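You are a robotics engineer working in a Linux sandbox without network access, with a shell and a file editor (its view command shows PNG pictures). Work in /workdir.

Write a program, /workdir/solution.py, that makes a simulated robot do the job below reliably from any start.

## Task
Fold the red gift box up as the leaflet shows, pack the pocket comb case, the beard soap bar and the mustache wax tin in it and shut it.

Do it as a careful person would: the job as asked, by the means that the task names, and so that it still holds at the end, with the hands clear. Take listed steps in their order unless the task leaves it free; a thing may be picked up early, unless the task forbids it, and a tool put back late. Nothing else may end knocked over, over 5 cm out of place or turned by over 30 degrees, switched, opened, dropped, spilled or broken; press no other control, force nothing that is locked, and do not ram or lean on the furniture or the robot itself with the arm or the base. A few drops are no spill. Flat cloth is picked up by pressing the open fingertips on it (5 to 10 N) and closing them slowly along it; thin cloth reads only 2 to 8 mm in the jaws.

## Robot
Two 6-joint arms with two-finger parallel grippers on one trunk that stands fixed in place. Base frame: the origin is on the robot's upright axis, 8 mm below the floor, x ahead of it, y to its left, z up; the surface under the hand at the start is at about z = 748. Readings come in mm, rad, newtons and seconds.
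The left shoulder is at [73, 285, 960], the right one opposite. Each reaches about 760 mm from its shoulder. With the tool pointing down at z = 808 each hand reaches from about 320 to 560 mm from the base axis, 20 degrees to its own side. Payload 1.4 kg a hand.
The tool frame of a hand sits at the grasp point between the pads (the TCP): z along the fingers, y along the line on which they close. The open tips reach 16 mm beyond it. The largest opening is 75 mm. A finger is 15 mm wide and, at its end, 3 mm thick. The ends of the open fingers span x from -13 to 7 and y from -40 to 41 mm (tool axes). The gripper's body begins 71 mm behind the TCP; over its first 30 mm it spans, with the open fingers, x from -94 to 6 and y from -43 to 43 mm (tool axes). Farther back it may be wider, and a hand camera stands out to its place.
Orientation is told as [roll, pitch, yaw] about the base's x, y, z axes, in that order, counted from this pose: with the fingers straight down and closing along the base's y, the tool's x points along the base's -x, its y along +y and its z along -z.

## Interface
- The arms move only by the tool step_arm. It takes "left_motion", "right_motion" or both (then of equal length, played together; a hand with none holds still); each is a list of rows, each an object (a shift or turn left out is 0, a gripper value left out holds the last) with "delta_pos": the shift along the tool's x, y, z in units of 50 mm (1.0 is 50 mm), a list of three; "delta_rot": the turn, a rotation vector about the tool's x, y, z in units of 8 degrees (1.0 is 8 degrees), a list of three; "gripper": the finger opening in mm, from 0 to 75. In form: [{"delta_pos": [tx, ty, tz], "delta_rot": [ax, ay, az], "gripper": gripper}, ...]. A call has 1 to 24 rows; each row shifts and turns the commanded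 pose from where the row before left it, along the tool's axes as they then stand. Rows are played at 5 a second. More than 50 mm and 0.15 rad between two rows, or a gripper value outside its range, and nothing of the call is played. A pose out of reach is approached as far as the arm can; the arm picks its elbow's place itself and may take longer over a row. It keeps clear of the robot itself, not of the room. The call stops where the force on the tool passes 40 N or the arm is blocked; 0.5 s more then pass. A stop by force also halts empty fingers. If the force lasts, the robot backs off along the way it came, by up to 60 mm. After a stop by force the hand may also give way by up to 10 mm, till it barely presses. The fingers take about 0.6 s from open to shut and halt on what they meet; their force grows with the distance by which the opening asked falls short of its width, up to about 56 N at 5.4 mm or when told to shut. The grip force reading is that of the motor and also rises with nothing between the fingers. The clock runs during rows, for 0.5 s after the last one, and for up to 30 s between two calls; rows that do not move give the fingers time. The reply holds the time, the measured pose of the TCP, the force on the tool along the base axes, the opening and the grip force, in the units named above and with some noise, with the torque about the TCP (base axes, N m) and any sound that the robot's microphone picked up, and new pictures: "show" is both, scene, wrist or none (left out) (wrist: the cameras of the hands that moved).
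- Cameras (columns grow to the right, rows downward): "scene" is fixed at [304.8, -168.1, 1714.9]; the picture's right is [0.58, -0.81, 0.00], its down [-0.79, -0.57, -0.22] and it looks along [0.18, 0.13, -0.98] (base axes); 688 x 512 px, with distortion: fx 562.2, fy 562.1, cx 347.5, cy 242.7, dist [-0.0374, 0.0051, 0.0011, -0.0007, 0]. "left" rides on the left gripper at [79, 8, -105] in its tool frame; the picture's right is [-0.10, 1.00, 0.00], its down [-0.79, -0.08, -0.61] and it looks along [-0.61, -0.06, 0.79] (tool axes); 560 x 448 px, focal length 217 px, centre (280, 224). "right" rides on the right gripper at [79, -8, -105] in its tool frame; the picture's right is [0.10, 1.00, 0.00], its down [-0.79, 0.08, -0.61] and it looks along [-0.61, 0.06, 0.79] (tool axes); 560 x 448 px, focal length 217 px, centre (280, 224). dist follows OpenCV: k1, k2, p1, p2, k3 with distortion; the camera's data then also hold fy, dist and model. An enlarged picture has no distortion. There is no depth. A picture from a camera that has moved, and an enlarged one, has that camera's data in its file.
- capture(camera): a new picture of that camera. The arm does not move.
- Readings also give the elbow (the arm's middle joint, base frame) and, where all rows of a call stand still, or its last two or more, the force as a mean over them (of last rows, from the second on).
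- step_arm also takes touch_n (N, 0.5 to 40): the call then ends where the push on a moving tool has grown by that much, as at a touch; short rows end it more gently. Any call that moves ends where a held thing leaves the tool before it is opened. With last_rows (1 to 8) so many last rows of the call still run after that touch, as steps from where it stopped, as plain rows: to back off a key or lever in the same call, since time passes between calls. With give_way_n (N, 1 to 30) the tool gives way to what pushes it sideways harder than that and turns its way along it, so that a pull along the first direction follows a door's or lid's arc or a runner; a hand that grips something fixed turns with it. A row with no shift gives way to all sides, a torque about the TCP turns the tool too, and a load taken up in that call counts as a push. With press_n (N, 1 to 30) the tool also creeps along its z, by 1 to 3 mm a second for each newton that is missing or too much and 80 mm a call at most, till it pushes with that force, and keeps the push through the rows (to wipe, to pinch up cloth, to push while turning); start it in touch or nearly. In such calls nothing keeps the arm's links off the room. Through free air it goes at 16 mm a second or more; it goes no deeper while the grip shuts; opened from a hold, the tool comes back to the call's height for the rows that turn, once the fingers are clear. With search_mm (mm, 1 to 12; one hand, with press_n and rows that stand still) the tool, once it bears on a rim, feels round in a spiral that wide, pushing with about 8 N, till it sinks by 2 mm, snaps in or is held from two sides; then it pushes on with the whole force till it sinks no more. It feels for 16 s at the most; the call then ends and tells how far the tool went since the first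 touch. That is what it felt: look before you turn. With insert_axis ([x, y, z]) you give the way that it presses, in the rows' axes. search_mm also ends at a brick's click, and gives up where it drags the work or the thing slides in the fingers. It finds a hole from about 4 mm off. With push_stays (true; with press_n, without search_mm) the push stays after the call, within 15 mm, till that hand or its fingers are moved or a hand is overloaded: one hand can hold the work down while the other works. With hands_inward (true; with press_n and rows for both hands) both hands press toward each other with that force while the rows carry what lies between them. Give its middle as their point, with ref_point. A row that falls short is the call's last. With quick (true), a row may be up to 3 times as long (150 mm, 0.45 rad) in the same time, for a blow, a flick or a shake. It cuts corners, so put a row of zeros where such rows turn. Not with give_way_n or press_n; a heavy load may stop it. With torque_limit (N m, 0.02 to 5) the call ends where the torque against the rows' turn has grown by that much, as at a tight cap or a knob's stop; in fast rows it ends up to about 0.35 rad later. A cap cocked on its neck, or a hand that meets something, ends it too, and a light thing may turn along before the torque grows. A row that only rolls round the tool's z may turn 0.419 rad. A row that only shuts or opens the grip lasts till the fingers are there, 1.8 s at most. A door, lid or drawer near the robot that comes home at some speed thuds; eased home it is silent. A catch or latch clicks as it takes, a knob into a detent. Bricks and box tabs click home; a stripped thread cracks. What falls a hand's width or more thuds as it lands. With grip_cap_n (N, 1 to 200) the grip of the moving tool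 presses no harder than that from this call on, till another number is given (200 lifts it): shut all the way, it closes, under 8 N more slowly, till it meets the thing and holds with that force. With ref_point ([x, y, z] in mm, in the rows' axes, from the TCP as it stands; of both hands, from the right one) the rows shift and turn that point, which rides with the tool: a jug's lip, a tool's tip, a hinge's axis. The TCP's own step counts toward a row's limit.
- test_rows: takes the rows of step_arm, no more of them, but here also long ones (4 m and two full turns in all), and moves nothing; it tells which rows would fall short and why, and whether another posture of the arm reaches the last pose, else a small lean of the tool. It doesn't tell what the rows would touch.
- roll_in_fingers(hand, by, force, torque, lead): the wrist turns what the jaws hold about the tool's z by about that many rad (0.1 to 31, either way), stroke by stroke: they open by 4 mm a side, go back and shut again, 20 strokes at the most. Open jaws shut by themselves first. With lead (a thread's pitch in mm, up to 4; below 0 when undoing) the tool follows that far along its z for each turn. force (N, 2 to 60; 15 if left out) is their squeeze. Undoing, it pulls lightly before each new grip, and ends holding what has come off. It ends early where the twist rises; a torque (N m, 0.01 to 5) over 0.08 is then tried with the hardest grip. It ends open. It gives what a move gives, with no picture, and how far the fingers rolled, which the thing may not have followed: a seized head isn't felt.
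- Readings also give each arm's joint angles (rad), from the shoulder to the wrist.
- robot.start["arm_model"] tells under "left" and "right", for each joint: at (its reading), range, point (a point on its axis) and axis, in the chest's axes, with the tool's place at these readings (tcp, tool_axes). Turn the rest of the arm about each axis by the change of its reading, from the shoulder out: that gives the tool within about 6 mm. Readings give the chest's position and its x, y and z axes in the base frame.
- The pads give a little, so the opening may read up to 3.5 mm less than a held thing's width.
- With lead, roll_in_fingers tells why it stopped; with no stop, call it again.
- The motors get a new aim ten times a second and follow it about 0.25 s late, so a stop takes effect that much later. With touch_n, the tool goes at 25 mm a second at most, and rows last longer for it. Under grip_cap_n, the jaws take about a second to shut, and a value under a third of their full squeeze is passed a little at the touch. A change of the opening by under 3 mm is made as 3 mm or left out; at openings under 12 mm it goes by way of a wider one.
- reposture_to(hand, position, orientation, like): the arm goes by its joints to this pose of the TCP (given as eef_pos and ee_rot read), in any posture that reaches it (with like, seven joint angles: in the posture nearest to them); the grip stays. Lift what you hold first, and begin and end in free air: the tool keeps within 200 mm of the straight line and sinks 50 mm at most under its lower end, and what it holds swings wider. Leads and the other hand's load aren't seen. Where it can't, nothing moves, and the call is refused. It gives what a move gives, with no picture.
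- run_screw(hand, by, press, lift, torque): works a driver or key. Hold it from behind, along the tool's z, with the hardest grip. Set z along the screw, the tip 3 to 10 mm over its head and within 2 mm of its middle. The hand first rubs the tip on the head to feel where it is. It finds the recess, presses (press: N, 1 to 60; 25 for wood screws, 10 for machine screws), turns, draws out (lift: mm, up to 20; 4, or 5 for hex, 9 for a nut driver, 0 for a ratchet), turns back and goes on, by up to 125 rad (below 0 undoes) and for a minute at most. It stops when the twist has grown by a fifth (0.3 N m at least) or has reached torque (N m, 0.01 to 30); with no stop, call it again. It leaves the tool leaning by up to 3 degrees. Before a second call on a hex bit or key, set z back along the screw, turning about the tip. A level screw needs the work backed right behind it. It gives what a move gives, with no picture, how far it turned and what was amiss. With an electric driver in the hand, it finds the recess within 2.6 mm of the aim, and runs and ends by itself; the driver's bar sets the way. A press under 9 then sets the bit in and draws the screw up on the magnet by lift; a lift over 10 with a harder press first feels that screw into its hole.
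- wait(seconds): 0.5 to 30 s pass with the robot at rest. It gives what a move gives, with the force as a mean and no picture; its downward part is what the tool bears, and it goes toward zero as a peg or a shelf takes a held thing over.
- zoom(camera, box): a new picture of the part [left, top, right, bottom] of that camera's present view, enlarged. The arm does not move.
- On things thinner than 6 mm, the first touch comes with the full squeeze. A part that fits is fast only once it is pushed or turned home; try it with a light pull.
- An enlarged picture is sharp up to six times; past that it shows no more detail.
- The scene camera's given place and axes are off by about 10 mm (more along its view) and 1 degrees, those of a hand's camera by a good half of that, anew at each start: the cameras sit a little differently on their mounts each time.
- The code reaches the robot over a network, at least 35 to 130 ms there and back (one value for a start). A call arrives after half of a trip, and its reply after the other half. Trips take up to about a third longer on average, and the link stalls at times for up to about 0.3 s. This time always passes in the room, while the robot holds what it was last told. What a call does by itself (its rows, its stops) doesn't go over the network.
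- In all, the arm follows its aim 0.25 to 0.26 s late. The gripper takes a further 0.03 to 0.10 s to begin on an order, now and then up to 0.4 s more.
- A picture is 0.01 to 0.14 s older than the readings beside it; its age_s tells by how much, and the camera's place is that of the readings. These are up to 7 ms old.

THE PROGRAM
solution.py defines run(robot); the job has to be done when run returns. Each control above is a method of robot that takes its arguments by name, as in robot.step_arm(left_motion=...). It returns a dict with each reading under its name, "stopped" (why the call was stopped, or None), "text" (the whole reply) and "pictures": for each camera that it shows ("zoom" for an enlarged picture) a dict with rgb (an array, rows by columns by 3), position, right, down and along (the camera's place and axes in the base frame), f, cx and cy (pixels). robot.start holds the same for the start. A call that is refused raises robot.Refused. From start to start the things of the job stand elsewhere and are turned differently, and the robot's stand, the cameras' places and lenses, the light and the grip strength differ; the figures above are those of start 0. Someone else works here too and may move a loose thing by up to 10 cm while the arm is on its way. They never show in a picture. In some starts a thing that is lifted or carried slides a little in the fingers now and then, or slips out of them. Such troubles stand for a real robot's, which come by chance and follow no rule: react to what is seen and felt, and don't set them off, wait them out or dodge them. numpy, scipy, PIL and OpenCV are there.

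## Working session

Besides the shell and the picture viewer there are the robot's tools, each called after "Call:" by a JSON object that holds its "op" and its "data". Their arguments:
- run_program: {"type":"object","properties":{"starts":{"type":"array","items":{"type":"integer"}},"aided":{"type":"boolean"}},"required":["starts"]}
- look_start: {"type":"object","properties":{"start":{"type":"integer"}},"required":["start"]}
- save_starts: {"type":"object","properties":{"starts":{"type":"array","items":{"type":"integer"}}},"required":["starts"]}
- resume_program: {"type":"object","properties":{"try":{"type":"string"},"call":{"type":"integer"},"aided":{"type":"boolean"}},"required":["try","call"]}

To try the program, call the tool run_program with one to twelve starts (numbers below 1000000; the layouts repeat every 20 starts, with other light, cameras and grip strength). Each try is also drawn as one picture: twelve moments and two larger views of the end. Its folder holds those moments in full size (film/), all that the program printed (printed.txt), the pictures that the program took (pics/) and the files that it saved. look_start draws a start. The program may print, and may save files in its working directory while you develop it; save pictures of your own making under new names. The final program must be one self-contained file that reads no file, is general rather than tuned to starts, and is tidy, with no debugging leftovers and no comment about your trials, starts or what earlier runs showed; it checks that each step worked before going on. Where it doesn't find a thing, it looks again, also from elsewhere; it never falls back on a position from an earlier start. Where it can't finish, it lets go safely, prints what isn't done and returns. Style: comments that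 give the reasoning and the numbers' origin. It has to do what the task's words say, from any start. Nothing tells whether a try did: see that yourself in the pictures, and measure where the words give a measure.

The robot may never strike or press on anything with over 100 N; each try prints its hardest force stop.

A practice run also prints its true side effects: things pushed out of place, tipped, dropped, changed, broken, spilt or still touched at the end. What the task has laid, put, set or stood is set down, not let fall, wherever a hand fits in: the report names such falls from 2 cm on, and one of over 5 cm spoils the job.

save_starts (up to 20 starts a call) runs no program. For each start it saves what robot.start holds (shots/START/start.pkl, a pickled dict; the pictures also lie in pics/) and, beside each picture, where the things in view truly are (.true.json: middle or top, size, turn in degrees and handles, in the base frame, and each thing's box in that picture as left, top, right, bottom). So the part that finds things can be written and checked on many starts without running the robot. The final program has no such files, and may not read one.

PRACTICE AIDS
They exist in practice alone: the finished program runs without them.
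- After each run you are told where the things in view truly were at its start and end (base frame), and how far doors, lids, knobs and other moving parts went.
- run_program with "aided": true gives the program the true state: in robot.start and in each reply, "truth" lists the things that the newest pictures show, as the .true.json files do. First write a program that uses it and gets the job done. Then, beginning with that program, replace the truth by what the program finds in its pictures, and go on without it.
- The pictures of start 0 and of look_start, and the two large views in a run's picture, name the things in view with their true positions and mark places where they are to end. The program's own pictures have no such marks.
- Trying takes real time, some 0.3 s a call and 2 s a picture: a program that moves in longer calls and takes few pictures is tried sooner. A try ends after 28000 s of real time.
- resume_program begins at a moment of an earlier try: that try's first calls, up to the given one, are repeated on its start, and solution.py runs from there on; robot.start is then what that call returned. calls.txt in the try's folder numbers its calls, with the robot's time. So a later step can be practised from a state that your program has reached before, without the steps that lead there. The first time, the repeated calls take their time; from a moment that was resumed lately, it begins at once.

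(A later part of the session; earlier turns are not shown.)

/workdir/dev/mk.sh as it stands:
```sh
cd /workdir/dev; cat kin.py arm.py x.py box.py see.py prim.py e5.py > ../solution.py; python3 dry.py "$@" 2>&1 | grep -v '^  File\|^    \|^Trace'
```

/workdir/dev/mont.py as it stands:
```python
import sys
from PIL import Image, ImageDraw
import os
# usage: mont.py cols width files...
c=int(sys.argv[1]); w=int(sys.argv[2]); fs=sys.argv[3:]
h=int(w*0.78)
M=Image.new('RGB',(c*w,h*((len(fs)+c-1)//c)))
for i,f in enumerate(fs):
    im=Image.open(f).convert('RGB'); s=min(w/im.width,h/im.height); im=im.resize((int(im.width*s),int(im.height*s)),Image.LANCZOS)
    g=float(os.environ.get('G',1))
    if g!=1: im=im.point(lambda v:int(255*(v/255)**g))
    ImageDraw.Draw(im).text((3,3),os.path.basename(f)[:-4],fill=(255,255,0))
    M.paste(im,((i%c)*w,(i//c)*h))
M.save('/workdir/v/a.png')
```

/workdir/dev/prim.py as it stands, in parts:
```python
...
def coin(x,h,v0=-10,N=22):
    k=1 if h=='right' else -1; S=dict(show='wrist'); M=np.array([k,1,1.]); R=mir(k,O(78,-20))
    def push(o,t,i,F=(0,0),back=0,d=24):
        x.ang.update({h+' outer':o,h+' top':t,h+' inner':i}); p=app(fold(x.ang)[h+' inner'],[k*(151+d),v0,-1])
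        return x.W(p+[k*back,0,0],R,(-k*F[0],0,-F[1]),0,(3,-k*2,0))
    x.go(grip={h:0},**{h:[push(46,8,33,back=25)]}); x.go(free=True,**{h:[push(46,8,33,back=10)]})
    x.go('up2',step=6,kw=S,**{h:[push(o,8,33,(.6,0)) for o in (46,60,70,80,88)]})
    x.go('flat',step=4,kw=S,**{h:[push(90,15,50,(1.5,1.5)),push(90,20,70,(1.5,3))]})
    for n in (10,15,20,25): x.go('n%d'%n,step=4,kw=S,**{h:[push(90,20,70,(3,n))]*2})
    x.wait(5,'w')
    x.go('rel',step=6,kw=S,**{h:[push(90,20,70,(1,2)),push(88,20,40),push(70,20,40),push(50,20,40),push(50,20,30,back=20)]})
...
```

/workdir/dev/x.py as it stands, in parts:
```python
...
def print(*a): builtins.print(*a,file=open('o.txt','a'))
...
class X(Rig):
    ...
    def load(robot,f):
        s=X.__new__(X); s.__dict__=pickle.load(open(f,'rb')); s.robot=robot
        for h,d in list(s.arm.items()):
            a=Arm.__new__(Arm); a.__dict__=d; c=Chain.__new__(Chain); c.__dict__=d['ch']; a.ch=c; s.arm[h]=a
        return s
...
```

```bash
cd /workdir/dev && cat kin.py see.py dry.py last.sh
```

```text
import numpy as np
from scipy.spatial.transform import Rotation as Rot

def rotv(v): return Rot.from_rotvec(v).as_matrix()
def logr(R): return Rot.from_matrix(R).as_rotvec()
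def pose(R=None, p=(0, 0, 0)):
    T = np.eye(4)
    if R is not None: T[:3, :3] = R
    T[:3, 3] = p
    return T
def unit(v):
    v = np.asarray(v, float); return v / np.linalg.norm(v)
DOWN = np.diag([-1., 1., -1.])
def read_pose(r, h):
    return pose(Rot.from_euler('xyz', r[h + '_ee_rot']).as_matrix() @ DOWN, r[h + '_eef_pos'])
def tool(z, x=None, y=None):
    z = unit(z)
    if x is not None:
        x = unit(np.asarray(x, float) - z * np.dot(x, z)); y = np.cross(z, x)
    else:
        y = unit(np.asarray(y, float) - z * np.dot(y, z)); x = np.cross(y, z)
    return np.c_[x, y, z]
REAL = [0, 1, 3, 4, 5, 6]
class Chain:
    def __init__(s, m, chest=(0, 0, 960)):
        c = np.array(chest, float)
        s.q0 = np.array(m['at'])[REAL]; s.lim = np.array(m['range'])[REAL]
        s.pt = np.array(m['point'])[REAL] + c
        s.ax = np.array([unit(a) for a in np.array(m['axis'])[REAL]])
        u, _, vt = np.linalg.svd(np.array(m['tool_axes']).T)
        s.T0 = pose(u @ vt, np.array(m['tcp']) + c)
    def fk(s, q, jac=False):
        T = np.eye(4); A = []; P = []
        for a, p, d in zip(s.ax, s.pt, np.asarray(q) - s.q0):
            A.append(T[:3, :3] @ a); P.append(T[:3, :3] @ p + T[:3, 3])
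            R = rotv(a * d); T = T @ pose(R, p - R @ p)
        T = T @ s.T0
        if not jac: return T
        A = np.array(A); P = np.array(P)
        return T, np.vstack([np.cross(A, T[:3, 3] - P).T, A.T]), P
    def ik(s, T, q):
        q = np.array(q, float); W = np.array([1, 1, 1, 200, 200, 200.])
        for _ in range(60):
            C, J, _ = s.fk(q, True)
            e = np.r_[T[:3, 3] - C[:3, 3], logr(T[:3, :3] @ C[:3, :3].T)] * W
            if np.linalg.norm(e) < 0.02: break
            J = J * W[:, None]
            d = np.linalg.solve(J.T @ J + 25 * np.eye(6), J.T @ e)
            q = np.clip(q + d * min(1, 0.4 / np.abs(d).max()), s.lim[:, 0], s.lim[:, 1])
        return q, np.linalg.norm(e)
def between(A, B, t):
    return pose(A[:3, :3] @ rotv(t * logr(A[:3, :3].T @ B[:3, :3])), A[:3, 3] + t * (B[:3, 3] - A[:3, 3]))
def row(A, B, g=None):
    D = np.linalg.inv(A) @ B
    r = {'delta_pos': (D[:3, 3] / 50).tolist(), 'delta_rot': (logr(D[:3, :3]) / np.radians(8)).tolist()}
    if g is not None: r['gripper'] = float(g)
    return r
from scipy.optimize import least_squares
inv=np.linalg.inv
HALF=[(10.8,-113.4),(86,-113.4),(86,-112),(112.4,-110.2),(137.4,-96.2),(137.4,-62),(133.5,-58),(133.5,-56.7),(146.4,-56.7),(146.4,-53.7),(206.8,-50.7),(206.8,-40),(208,-39),(208,-20),(206.8,-19),(206.8,19),(208,20),(208,39),(206.8,40),(206.8,50.7),(146.4,53.7),(146.4,56.7),(133.5,56.7),(133.5,58),(137.4,62),(137.4,96.3),(112.5,110.3),(86,112.1),(86.6,116.8),(95.9,120.9),(104.2,127.1),(113,136.6),(121.5,148.5),(129.5,162.1),(129.5,201),(80,218.6),(80,223.7),(75.7,223.7),(75.8,253.5),(74.1,261.9),(69.2,269.2),(62.2,273.9),(53.8,275.6)]
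OUTLINE=np.array(both(HALF))
def edge_points(poly,step=4):
    P=[];N=[]
    for a,b in zip(poly[:-1],poly[1:]):
        L=np.linalg.norm(b-a)
        if L<8 or abs(a[0])==208: continue
        d=(b-a)/L
        for t in np.linspace(2,L-2,max(2,int(L/step))): P.append(np.r_[a+d*t,0]);N.append([d[1],-d[0],0])
    return np.array(P),np.array(N)
EDGE,NORMAL=edge_points(OUTLINE)
def given(pic):
    u,_,vt=np.linalg.svd(np.c_[pic['right'],pic['down'],pic['along']]); return pose(u@vt,pic['position'])
def flat(x,y,z,yaw): return pose(rd([0,0,1],yaw),(x,y,z))
class View:
    def __init__(s,pic,T):
        s.T=T; s.f=pic['f']; s.c=np.array([pic['cx'],pic['cy']])-.5; s.rgb=cv2.GaussianBlur(pic['rgb'].astype('f'),(0,0),.7)
    def project(s,X,T=None):
        T=s.T if T is None else T; d=(X-T[:3,3])@T[:3,:3]
        return s.c+s.f*d[...,:2]/np.maximum(d[...,2:],1)
    def colour(s,uv):
        uv=np.clip(uv,-9,9999).astype('f'); return cv2.remap(s.rgb,uv[...,0],uv[...,1],cv2.INTER_LINEAR)
    def plan(s,xs,ys,z):
        return s.colour(s.project(np.stack(np.meshgrid(xs,ys,[z]),-1)[:,:,0]))
def is_red(c): return (c[...,0]>1.7*c[...,1])&(c[...,0]>35)
def spot_blank(view,zs,yaws,near,reach):
    xs,ys=[c+np.arange(-reach-300,reach+301,5.) for c in near[:2]]; best=(-1e9,None)
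    for z in zs:
        c=view.plan(xs,ys,z); red=is_red(c)
        if not red.any(): continue
        vote=red-1.*(~red&(c[...,1]>.8*np.median(c[red,0])))
        for yaw in yaws:
            m=np.zeros((121,121),'f'); cv2.fillPoly(m,[np.int32(np.round(OUTLINE@rd([0,0,1],yaw)[:2,:2].T/5+60))],1)
            _,sc,_,(i,j)=cv2.minMaxLoc(cv2.matchTemplate(vote.astype('f'),2*m-cv2.dilate(m,np.ones((7,7))),cv2.TM_CCORR))
            if sc>best[0]: best=(sc,flat(xs[i+60],ys[j+60],z,yaw))
    return best
def find_edges(view,uv,n,reach):
    s=np.arange(-reach-3,reach+3.01,.5); V=view.colour(uv[:,None]+n[:,None]*s[None,:,None]); a=V[:,:-10];b=V[:,10:]; G=V[...,1]
    ok=is_red(a)&(b[...,0]<1.45*b[...,1])&(b[...,1]>.7*a[...,0])
    sc=(G[:,6:-4]-G[:,4:-6])*ok/(1+(s[5:-5]/reach)**2); k=sc.argmax(1)
    d=np.maximum(np.diff(G[np.arange(len(k))[:,None],k[:,None]+np.arange(11)],axis=1),0)**2
    return uv+n*(s[k]+.38+(d*(np.arange(10)*.5+.25)).sum(1)/(d.sum(1)+1e-6))[:,None],sc.max(1)>4
def image_normals(view,X,out,along):
    uv=view.project(X); n=view.project(X+out)-uv; t=view.project(X+along)-uv
    t/=np.linalg.norm(t,axis=1)[:,None]+1e-9; n-=t*(n*t).sum(1)[:,None]
    return uv,n/(np.linalg.norm(n,axis=1)[:,None]+1e-9)
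def nudge(T,x): return T@pose(rotv(np.radians(x[3:])),x[:3])
def locate_camera(view,B,reaches=(25,20,14,8,4,3)):
    for reach in reaches:
        S=EDGE.copy(); S[:,2]=np.where(((app(inv(B),view.T[:3,3])-EDGE)*NORMAL).sum(1)>0,0,1.6); X=app(B,S)
        uv,n=image_normals(view,X,NORMAL@B[:3,:3].T,np.cross([0,0,1],NORMAL)@B[:3,:3].T)
        m,g=find_edges(view,uv,n,reach)
        if g.sum()<50: return None
        r=least_squares(lambda x:np.r_[((view.project(X[g],nudge(view.T,x))-m[g])*n[g]).sum(1),x*.01*reach],np.zeros(6),loss='cauchy',f_scale=reach/6); view.T=nudge(view.T,r.x)
    e=np.abs(r.fun[:-6]); view.q=(int(g.sum()),round(np.median(e),2),round((e<.7).mean(),2))
    return inv(r.jac.T@r.jac)*.5**2 if (e<.7).mean()>.8 else None
def scene_view(x,c=None,r=None):
    sc=x.sc; H,W=sc['rgb'].shape[:2]; box=[0,0,W,H]
    if c is not None:
        d=app(inv(x.fix@given(sc)),c); u,v=sc['f']*d[:2]/d[2]+[sc['cx'],sc['cy']]; h=min(H/2,sc['f']*r/d[2]); w=h*W/H
        u=np.clip(u,w,W-w); v=np.clip(v,h,H-h); box=[int(u-w),int(v-h),int(u+w),int(v+h)]
    r=x.robot.zoom(camera='scene',box=box); x.r={**x.r,**r}; x.calls+=1; pic=r['pictures']['zoom']; x.log('scene',pic)
    return View(pic,x.fix@given(pic))
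def park(x,hands=HANDS,at=(250,450)):
    x.go(swing=True,**{h:pose(DOWN,(at[0],at[1]*(1 if h=='left' else -1),965)) for h in hands})
def survey(x):
    v=scene_view(x); sc,B=spot_blank(v,[740],range(-180,180,5),(380,-40),200)
    v=scene_view(x,app(B,(0,60,0)),265); T0=v.T; ok=locate_camera(v,B) is not None
    A=T0@inv(v.T)@B; x.B=flat(*A[:3,3],np.degrees(np.arctan2(A[1,0],A[0,0]))); x.fix=x.B@inv(A)@x.fix
    print('survey',sc,v.q,x.B[:3,3],np.degrees(logr(x.fix[:3,:3]))); return ok
POSES=[((150,0,150),(270,8,0)),((140,20,140),(330,15,330)),((150,-30,140),(225,15,320)),((140,30,130),(20,20,0)),
 ((150,80,75),(270,22,290)),((110,60,75),(270,60,352)),((120,30,70),(245,60,335)),((90,20,65),(300,45,330)),((90,-60,60),(360,25,350)),((90,30,60),(360,45,330)),((170,0,60),(360,42,360)),((120,30,60),(360,32,300)),((120,20,60),(270,36,290)),((190,10,60),(270,8,320))]
from scipy.spatial import cKDTree
def red_rim(view,n=260):
    """points where the largest red patch meets the table, with their outward normals (pixels)"""
    red=cv2.morphologyEx(is_red(view.rgb).astype('u1'),cv2.MORPH_CLOSE,np.ones((3,3)))
    cs=cv2.findContours(red,cv2.RETR_EXTERNAL,cv2.CHAIN_APPROX_NONE)[0]
    if not cs: return np.zeros((0,2)),np.zeros((0,2))
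    c=max(cs,key=cv2.contourArea)[:,0].astype(float); t=np.roll(c,-4,0)-np.roll(c,4,0); k=slice(0,None,max(3,len(c)//n))
    nr=(t[:,::-1]*[-1,1]/(np.linalg.norm(t,axis=1)[:,None]+1e-9))[k]; m,g=find_edges(view,c[k],nr,2)
    return m[g],nr[g]
def on_plane(view,uv,T,z=0):
    d=np.c_[(uv-view.c)/view.f,np.ones(len(uv))]@T[:3,:3].T
    return T[:3,3]+d*((z-T[2,3])/np.minimum(d[:,2],-.02))[:,None]
PRIOR=np.array([1,1,1,4,4,4,6,6,6,1,1,1,25,25,15,1.5,1.5])
class Calibration:
    def __init__(s,arm,B,M): s.arm=arm; s.B=B; s.M=M; s.p=np.zeros(17); s.shots=[]
    def unpack(s,p):
        p0=s.arm.ch.pt[0]
        return np.radians(p[:6]),pose(rotv(np.radians(np.r_[p[15:17],0])),p[12:15]+p0)@pose(None,-p0),nudge(s.M,p[6:12])
    def cameras(s,p):
        o,b,m=s.unpack(p); return [b@s.arm.ch.fk(q+o)@TIP@m for q,*_ in s.shots]
    def add(s,q,pic):
        v=View(pic,None); s.shots.append((q,v,*red_rim(v)))
    def rough(s,scales):
        for sc in scales:
            tree=cKDTree(np.c_[EDGE,NORMAL*(10+2*sc)]); pairs=[]
            for T,(q,v,uv,n) in zip(s.cameras(s.p),s.shots):
                T=inv(s.B)@T; X=on_plane(v,uv,T,1); t=on_plane(v,uv+n[:,::-1]*[1,-1],T,1)-X; N=np.cross(t,[0,0,1]); N/=np.linalg.norm(N,axis=1)[:,None]+1e-9
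                d,j=tree.query(np.c_[X,N*(10+2*sc)]); g=d<10+4*sc; px=np.abs(((on_plane(v,uv+n,T,1)-X)*N).sum(1))
                pairs.append((v,uv[g],EDGE[j[g]],NORMAL[j[g]],sc*(.5+.5*px[g])))
            def res(p): return np.concatenate([((on_plane(v,uv,inv(s.B)@T,1)-E)*N).sum(1)/w for T,(v,uv,E,N,w) in zip(s.cameras(p),pairs)])
            r=res(s.p); J=np.array([(res(s.p+e*1e-3)-r)/1e-3 for e in np.eye(17)]).T; w=.3/(1+r**2)
            s.p=s.p-np.linalg.solve(J.T*w@J+np.diag(PRIOR**-2.),J.T@(w*r)+s.p/PRIOR**2)
        s.arm.off,s.arm.base,s.arm.mount=s.unpack(s.p)
        return (np.abs(r)<1).sum()/sum(len(t[2]) for t in s.shots)
    def fine(s):
        W=[]
        for T,(q,v,*_) in zip(s.cameras(s.p),s.shots):
            v.T=T; cov=locate_camera(v,s.B,(6,4,3)); W.append(np.zeros((6,6)) if cov is None else inv(np.linalg.cholesky(cov+np.diag([.4,.4,.4,.1,.1,.1])**2)))
        def res(p):
            D=[inv(t[1].T)@T for T,t in zip(s.cameras(p),s.shots)]
            return np.r_[np.ravel([w@np.r_[d[:3,3],np.degrees(logr(d[:3,:3]))] for w,d in zip(W,D)]),p/PRIOR]
        r=least_squares(res,s.p,loss='soft_l1',f_scale=2); s.p=r.x; s.arm.off,s.arm.base,s.arm.mount=s.unpack(s.p); s.cov=inv(r.jac.T@r.jac)
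        return sum(w.any() for w in W),np.sqrt(np.mean(r.fun[:-17]**2))
def calibrate(x):
    c=app(x.B,(0,50,0)); F=flat(360,.6*c[1],c[2],-90); C={}
    for i,(p,o) in enumerate(POSES):
        x.go(swing=True,**{h:F@pose(mir(k,ori(*o)),np.multiply(p,(k,1,1))) for h,k in zip(HANDS,(-1,1))},learn=True)
        x.play({h:[] for h in HANDS},show='wrist')
        for h,a in x.arm.items():
            pic=x.r['pictures'][h]; x.log(h,pic)
            if i==0: C[h]=Calibration(a,x.B,inv(read_pose(x.r,h)@TIP)@given(pic))
            C[h].add(a.q+a.dq(a.q,a.way)-a.off,pic)
            if i==3: print(h,C[h].rough([40,40,30,30,20,20,14,10,7,5,3,2,2]))
    for h in HANDS: print(h,C[h].rough([10,7,5,3,2,2]),C[h].fine(),C[h].p)
    S=pose(None,np.mean([a.ch.pt[0]-app(a.base,a.ch.pt[0]) for a in x.arm.values()],0))
    x.B=S@x.B; x.fix=S@x.fix
    for a in x.arm.values(): a.base=S@a.base
# dry run of ../solution.py (experiments): checks reach, body and arm gaps, renders tagged steps
import sys,os,viz,fast,traceback
from kin import *
os.makedirs('/tmp/dry',exist_ok=True); os.chdir('/tmp/dry')
G={'__name__':'sol'}; exec(open('/workdir/solution.py').read(),G)
G['print']=lambda *a:None
X=G['X']; Rig=G['Rig']; ims=[]; want=sys.argv[1:]
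def parts(s,h,q,g):
    a=s.arm[h]; T=a.tip(q); qt=q+a.dq(q,a.way)
    return viz.hand(T,g,h)+[viz.app(a.base,P) for P in viz.links(h,qt)]
def bodygap(ps):
    P=np.vstack(ps[:-2]); return np.hypot(np.maximum(P[:,0]-130,0),np.maximum(P[:,2]-830,0)).min()-42
def play(s,paths,grip={},free=(),**kw):
    n=max([len(p) for p in paths.values()]+[1]); cl=(999,);gap=(999,);body=999;low=999;flo=999;mg=(999,)
    for k in range(n):
        for h,p in paths.items():
            a=s.arm[h]
            if p: a.goal,a.force,a.g=p[min(k,len(p)-1)]; a.q=a.goal
            m=np.degrees(np.minimum(a.q-a.ch.lim[:,0],a.ch.lim[:,1]-a.q)); mg=min(mg,(round(m.min()),h[0]+str(m.argmin()+1)))
        for h in grip: s.arm[h].g=grip[h]
        if k%3==2 or k==n-1:
            pp={h:parts(s,h,a.q,a.g) for h,a in s.arm.items()}
            gap=min(gap,viz.mind(pp['left'],pp['right'])); body=min(body,*[bodygap(p) for p in pp.values()])
            fl=min(min(P[:,2].min() for P in p)-s.B[2,3] for h,p in pp.items() if h in paths and s.arm[h].force[2]>-1) if any(s.arm[h].force[2]>-1 for h in paths) else 99; flo=min(flo,fl)
            for h in paths:
                a=s.arm[h]
                if len(paths[h])>1 and a.force[2]>-1: cl=min(cl,(*fast.full(h,np.linalg.inv(s.B)@a.tip(a.goal),int(a.g),A0[0],B=s.B,P=pp[h])[2],h[0],k,n))
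            low=min(low,*[min(P[:,2].min() for P in p[6:])-s.B[2,3] for p in pp.values()])
    s.info=f'rows {n} joint {mg} gap {gap} body {body:.0f} low {low:.0f} tip {flo:.0f}'; s.pp=pp
    if gap[0]<15 or body<10 or low<10 or mg[0]<4 or flo<4: print('   WARN',s.info)
    if cl[0]<4 and A0[0]==s.ang and (not cl[1].startswith(('0:','4:','1:','5:')) or not kw): print('   HIT',cl,[f'{f.name}:{f.lineno}' for f in traceback.extract_stack()[1:-2]])
    A0[0]=dict(s.ang)
    return True
A0=[{}]
def state(s,tag=''):
    ang=getattr(s,'ang',{}); pn=viz.panels(s.B,ang); hit=[]
    for h in s.pp:
        for n,P in pn.items():
            d=viz.mind(s.pp[h],[P])
            if d[0]<9 and n!='base': hit.append(f'{h[0]}{d[1]}:{n}={d[0]:.0f}')
    if os.environ.get('A'): print(tag,s.info,*hit)
    if tag.strip() in want:
        objs=[(P,(60,60,230) if 'ear' not in n and 'wing' not in n else (60,150,250)) for n,P in pn.items()]+[(P,(200,130,90) if h=='left' else (110,190,110)) for h in s.pp for P in s.pp[h]]
        im=np.hstack([viz.render(objs,viz.app(s.B,[0,20,70]),*v,sc=1.1,W=420,H=330) for v in eval(os.environ.get('V','((200,25),(180,89))'))]); viz.cv2.putText(im,tag,(5,15),0,.5,(0,0,0)); ims.append(im)
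Rig.play=play; Rig.settle=lambda *a,**k:None; X.state=state; X.snap=X.save=lambda *a,**k:None
X.wait=lambda s,t,tag=None:None
G['hz']=G['hzp']=G['look']=lambda *a,**k:None
G['angs']=lambda x:{}
def drag(x,goal,*a,**k):
    d0(x,goal,*a,**k,n=1); x.B=pose(rotv([0,0,np.radians(goal[2])]),[goal[0],goal[1],x.B[2,3]])
d0=G.get('drag'); G['drag']=drag
class R: start=viz.ST
try: G['run'](R)
finally:
    if ims: viz.show(ims)
d=$(ls -d /workdir/runs/* | tail -1); echo $d; cat $d/o.txt; ls $d/s*.png >/dev/null 2>&1 && G=0.7 python3 /workdir/dev/mont.py ${1:-4} ${2:-400} $d/s*.png
```

```bash
cd /workdir/dev && sed -i 's/R=mir(k,O(78,-20))/R=mir(k,O(76,-10))/' prim.py && sh mk.sh
```

```text
(no output)
```

Call:
{"op": "resume_program", "data": {"try": "080_start2", "call": 351, "aided": true}}

```text
start 2: the program ran to its end; ended at 724 s after 47 calls; force stops 0; side effects: none; picture: runs/083_start2/film.png
truly, at the start (base frame, mm): red gift box middle [294.0, -11.0, 740.0], turned -96.0 degrees; pocket comb case middle [451.0, -274.0, 747.0], turned 103.0 degrees; red gift box inside top [298.0, -12.0, 741.0], turned -96.0 degrees; beard soap bar middle [376.0, -442.0, 749.0], turned -41.0 degrees; mustache wax tin middle [416.0, 338.0, 748.0], turned 178.0 degrees; red gift box front wall middle [210.0, -2.0, 740.0], turned to 0.0 degrees (shut 90.0, open 0.0); red gift box left outer wall middle [306.0, 106.0, 740.0], turned to -0.0 degrees (shut 90.0, open 0.0); red gift box left front ear middle [223.0, 107.0, 740.0], turned to -0.0 degrees (shut 90.0, open 0.0); red gift box left wall top middle [310.0, 137.0, 740.0], turned to 0.0 degrees (shut 90.0, open 0.0); red gift box right wall top middle [279.0, -159.0, 740.0], turned to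 0.0 degrees (shut 90.0, open 0.0); red gift box right inner wall middle [276.0, -190.0, 740.0], turned to 0.0 degrees (shut 90.0, open 0.0); red gift box back wall middle [379.0, -20.0, 740.0], turned to -0.0 degrees (shut 90.0, open 0.0); red gift box right outer wall middle [282.0, -128.0, 740.0], turned to -0.0 degrees (shut 90.0, open 0.0); red gift box left back ear middle [389.0, 90.0, 740.0], turned to 0.0 degrees (shut 90.0, open 0.0); red gift box left inner wall middle [313.0, 167.0, 740.0], turned to 0.0 degrees (shut 90.0, open 0.0); red gift box right back ear middle [366.0, -130.0, 740.0], turned to 0.0 degrees (shut 90.0, open 0.0)
truly, at the end (base frame, mm): red gift box middle [389.0, 1.0, 740.0], turned -91.0 degrees; pocket comb case middle [451.0, -274.0, 747.0], turned 103.0 degrees; red gift box inside top [393.0, 1.0, 741.0], turned -91.0 degrees; beard soap bar middle [376.0, -442.0, 749.0], turned -41.0 degrees; mustache wax tin middle [416.0, 338.0, 748.0], turned 178.0 degrees; red gift box right lid wing middle [445.0, -102.0, 855.0], turned to -2.2 degrees (shut 90.0, open 0.0); red gift box left lid wing middle [448.0, 102.0, 855.0], turned to 0.1 degrees (shut 90.0, open 0.0); red gift box right wall top middle [388.0, -85.0, 798.0], turned to 91.2 degrees (shut 90.0, open 0.0); red gift box left wall top middle [391.0, 87.0, 798.0], turned to 96.1 degrees (shut 90.0, open 0.0); red gift box right front ear middle [356.0, -84.0, 768.0], turned to 89.5 degrees (shut 90.0, open 0.0); red gift box left front ear middle [360.0, 88.0, 768.0], turned to 89.5 degrees (shut 90.0, open 0.0); red gift box right outer wall middle [388.0, -87.0, 770.0], turned to 89.5 degrees (shut 90.0, open 0.0); red gift box left outer wall middle [391.0, 90.0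, 770.0], turned to 89.6 degrees (shut 90.0, open 0.0); red gift box right inner wall middle [388.0, -82.0, 770.0], turned to 88.1 degrees (shut 90.0, open 0.0); red gift box left inner wall middle [391.0, 85.0, 769.0], turned to 84.1 degrees (shut 90.0, open 0.0)
truly, parts that move: red gift box front wall turns from 90 (shut) to 0 (open) degrees: 0 at the start, 0 to 89.4 on the way, 89.4 at the end; red gift box left outer wall turns from 90 (shut) to 0 (open) degrees: -0 at the start, -0 to 90.4 on the way, 89.6 at the end; red gift box left front ear turns from 90 (shut) to 0 (open) degrees: -0 at the start, -0 to 90.1 on the way, 89.5 at the end; red gift box left wall top turns from 90 (shut) to 0 (open) degrees: 0 at the start, 0 to 96.3 on the way, 96.1 at the end; red gift box right wall top turns from 90 (shut) to 0 (open) degrees: 0 at the start, 0 to 93.7 on the way, 91.2 at the end; red gift box right inner wall turns from 90 (shut) to 0 (open) degrees: 0 at the start, 0 to 100.9 on the way, 88.1 at the end; red gift box back wall turns from 90 (shut) to 0 (open) degrees: -0 at the start, -0 to 89.4 on the way, 89.4 at the end; red gift box right outer wall turns from 90 (shut) to 0 (open) degrees: -0 at the start, -0 to 90.5 on the way, 89.5 at the end
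```

```bash
cd /workdir && sh dev/last.sh 2 500
```

```text
/workdir/runs/083_start2
358 up2 R[77.6 -9.1 83.6] g0 F[0 1 2] box[0 0 1] y-91 t0 Lfe=90 Liw=84 Low=90 Lwt=96 Rbe=94 Rfe=93 Riw=43 Rlg=-2 Row=84 Rwt=10 bw=87 fw=88
359 flat R[62.1 -9.1 63.5] g0 F[ 2 -1  4] box[0 0 1] y-91 t0 Lbe=90 Lfe=90 Liw=84 Low=90 Lwt=96 Rbe=94 Rfe=93 Riw=75 Rlg=-2 Row=90 Rwt=19 bw=87 fw=88
360 n10 R[62.  -8.9 61.4] g0 F[ 2 -2 12] box[0 0 1] y-91 t0 Lbe=90 Lfe=90 Liw=84 Low=90 Lwt=96 Rbe=94 Rfe=93 Riw=71 Rlg=-2 Row=90 Rwt=23 bw=87 fw=88
361 n15 R[61.  -8.8 59.8] g0 F[ 0  0 14] box[0 0 1] y-91 t0 Lbe=90 Lfe=90 Liw=84 Low=90 Lwt=96 Rbe=94 Rfe=93 Riw=59 Rlg=-2 Row=90 Rwt=35 bw=87 fw=88
362 n20 R[60.9 -9.  54.6] g0 F[ 1  0 18] box[0 0 1] y-91 t0 Lbe=90 Lfe=90 Liw=84 Low=90 Lwt=96 Rbe=93 Rfe=93 Riw=39 Rlg=-2 Row=88 Rwt=88 bw=88 fw=88
363 n25 R[62.2 -9.9 52.4] g0 F[ 2 -1 23] box[0 0 1] y-91 t0 Lbe=90 Lfe=90 Liw=84 Low=90 Lwt=96 Rbe=93 Rfe=93 Riw=39 Rlg=-2 Row=88 Rwt=90 bw=88 fw=88
364 w R[ 62.2 -10.   52.4] g0 F[ 1  0 22] box[0 0 1] y-91 t0 Lbe=90 Lfe=90 Liw=84 Low=90 Lwt=96 Rbe=93 Rfe=93 Riw=39 Rlg=-2 Row=88 Rwt=90 bw=88 fw=88
366 rel R[145.3  -5.5  74. ] g0 F[ 0  0 -1] box[0 0 1] y-91 t0 Lfe=90 Liw=84 Low=90 Lwt=96 Rbe=92 Rfe=93 Riw=40 Rlg=-2 Row=50 Rwt=52 bw=88 fw=88
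saved a 366
370 up3 R[66.4 -0.9 56.7] g66 F[ 2 -2  0] box[0 0 1] y-91 t0 Lbe=90 Lfe=90 Liw=84 Low=90 Lwt=96 Rbe=92 Rfe=93 Riw=40 Rlg=-2 Row=90 Rwt=52 bw=88 fw=88
371 q R[67.9 -1.5 47.4] g50 F[ 1  1 -1] box[0 1 1] y-91 t0 Lbe=90 Lfe=90 Liw=84 Low=90 Lwt=96 Rbe=92 Rfe=93 Riw=42 Row=90 Rwt=58 bw=88 fw=88
372 q R[69.  -1.3 38.1] g43 F[ 2 -1  1] box[-1  1  1] y-91 t0 Lbe=90 Lfe=90 Liw=84 Low=90 Lwt=96 Rbe=92 Rfe=93 Riw=53 Row=88 Rwt=70 bw=88 fw=88
373 q R[71.2 -1.2 30.8] g33 F[2 0 1] box[-1  1  1] y-91 t0 Lbe=90 Lfe=90 Liw=84 Low=90 Lwt=96 Rbe=92 Rfe=93 Riw=59 Row=90 Rwt=81 bw=88 fw=88
374 q R[73.7 -0.4 24.1] g28 F[ 2 -1  0] box[-1  1  1] y-91 t0 Lfe=90 Liw=84 Low=90 Lwt=96 Rbe=90 Rfe=90 Riw=64 Row=89 Rwt=87 bw=88 fw=88
375 f R[76.9 -1.3 15.2] g24 F[1 0 1] box[-1  1  1] y-91 t0 Lfe=90 Liw=84 Low=90 Lwt=96 Rbe=90 Rfe=90 Riw=69 Rlg=-2 Row=90 Rwt=94 bw=88 fw=88
380 sq R[83.3 -4.  20.6] g6 F[-3  1  0] box[-2  1  2] y-91 t0 Lbe=90 Lfe=90 Liw=84 Low=90 Lwt=96 Rbe=90 Rfe=90 Riw=101 Row=90 Rwt=80 bw=88 fw=88
381 c2 R[83.3 -3.9 21. ] g6 F[-1  1  0] box[-2  1  2] y-91 t0 Lbe=90 Lfe=90 Liw=84 Low=90 Lwt=96 Rbe=90 Rfe=90 Riw=101 Row=90 Rwt=80 bw=88 fw=88
382 dn R[82.2 -6.1 16.8] g7 F[ 0 -1  8] box[-2  1  1] y-91 t0 Lbe=90 Lfe=90 Liw=84 Low=90 Lwt=96 Rbe=90 Rfe=90 Riw=93 Row=90 Rwt=88 bw=88 fw=88
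  !! 383 ['heard: click, click']
383 dn R[82.2 -5.6 10. ] g6 F[-1 -2  7] box[-2  1  1] y-91 t0 Lfe=90 Liw=84 Low=90 Lwt=96 Rbe=90 Rfe=90 Riw=92 Rlg=-2 Row=90 Rwt=88 bw=88 fw=88
384 open R[84.5 -5.  14.3] g20 F[0 0 0] box[-2  0  1] y-91 t0 Lfe=90 Liw=84 Low=90 Lwt=96 Rbe=90 Rfe=90 Riw=92 Rlg=-2 Row=90 Rwt=88 bw=89 fw=89
385 up R[82.9 -3.6 90.4] g20 F[ 0  0 -1] box[-2  0  1] y-91 t0 Lfe=90 Liw=84 Low=90 Lwt=96 Rbe=90 Rfe=90 Riw=92 Rlg=-2 Row=90 Rwt=88 bw=89 fw=89
389 th R[ 71.2 -10.5  56.3] g0 F[ 0  0 14] box[-2  0  1] y-91 t0 Lfe=90 Liw=84 Low=90 Lwt=96 Rbe=90 Rfe=90 Riw=88 Rlg=-2 Row=90 Rwt=92 bw=89 fw=89
397  L[-442.1 -148.1  231.5] g0 F[0 1 0] R[ 450.  -128.5  228.6] g0 F[ 0  0 -2] box[0 0 1] y-91 t0 Lfe=90 Liw=84 Low=90 Lwt=96 Rfe=90 Riw=88 Rlg=-2 Row=90 Rwt=91 fw=89
saved c 397
```

```bash
cd /workdir; ls runs/083_start2; python3 - <<'E'
import json
d=json.load(open('/workdir/shots/2/pics/000_scene.true.json')) if False else None
import glob
print(glob.glob('/workdir/shots/2/*')+glob.glob('/workdir/shots/2/*/*'))
E
```

```text
a.pkl
c.pkl
calls.txt
film
film.png
jl.pkl
o.txt
pics
printed.txt
s398_c.png
solution.py
['/workdir/shots/2/start.pkl', '/workdir/shots/2/pics', '/workdir/shots/2/pics/000_scene.png', '/workdir/shots/2/pics/000_left.json', '/workdir/shots/2/pics/000_left.png', '/workdir/shots/2/pics/000_scene.json', '/workdir/shots/2/pics/000_scene.true.json', '/workdir/shots/2/pics/000_right.true.json', '/workdir/shots/2/pics/000_right.png', '/workdir/shots/2/pics/000_left.true.json', '/workdir/shots/2/pics/000_right.json']
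```

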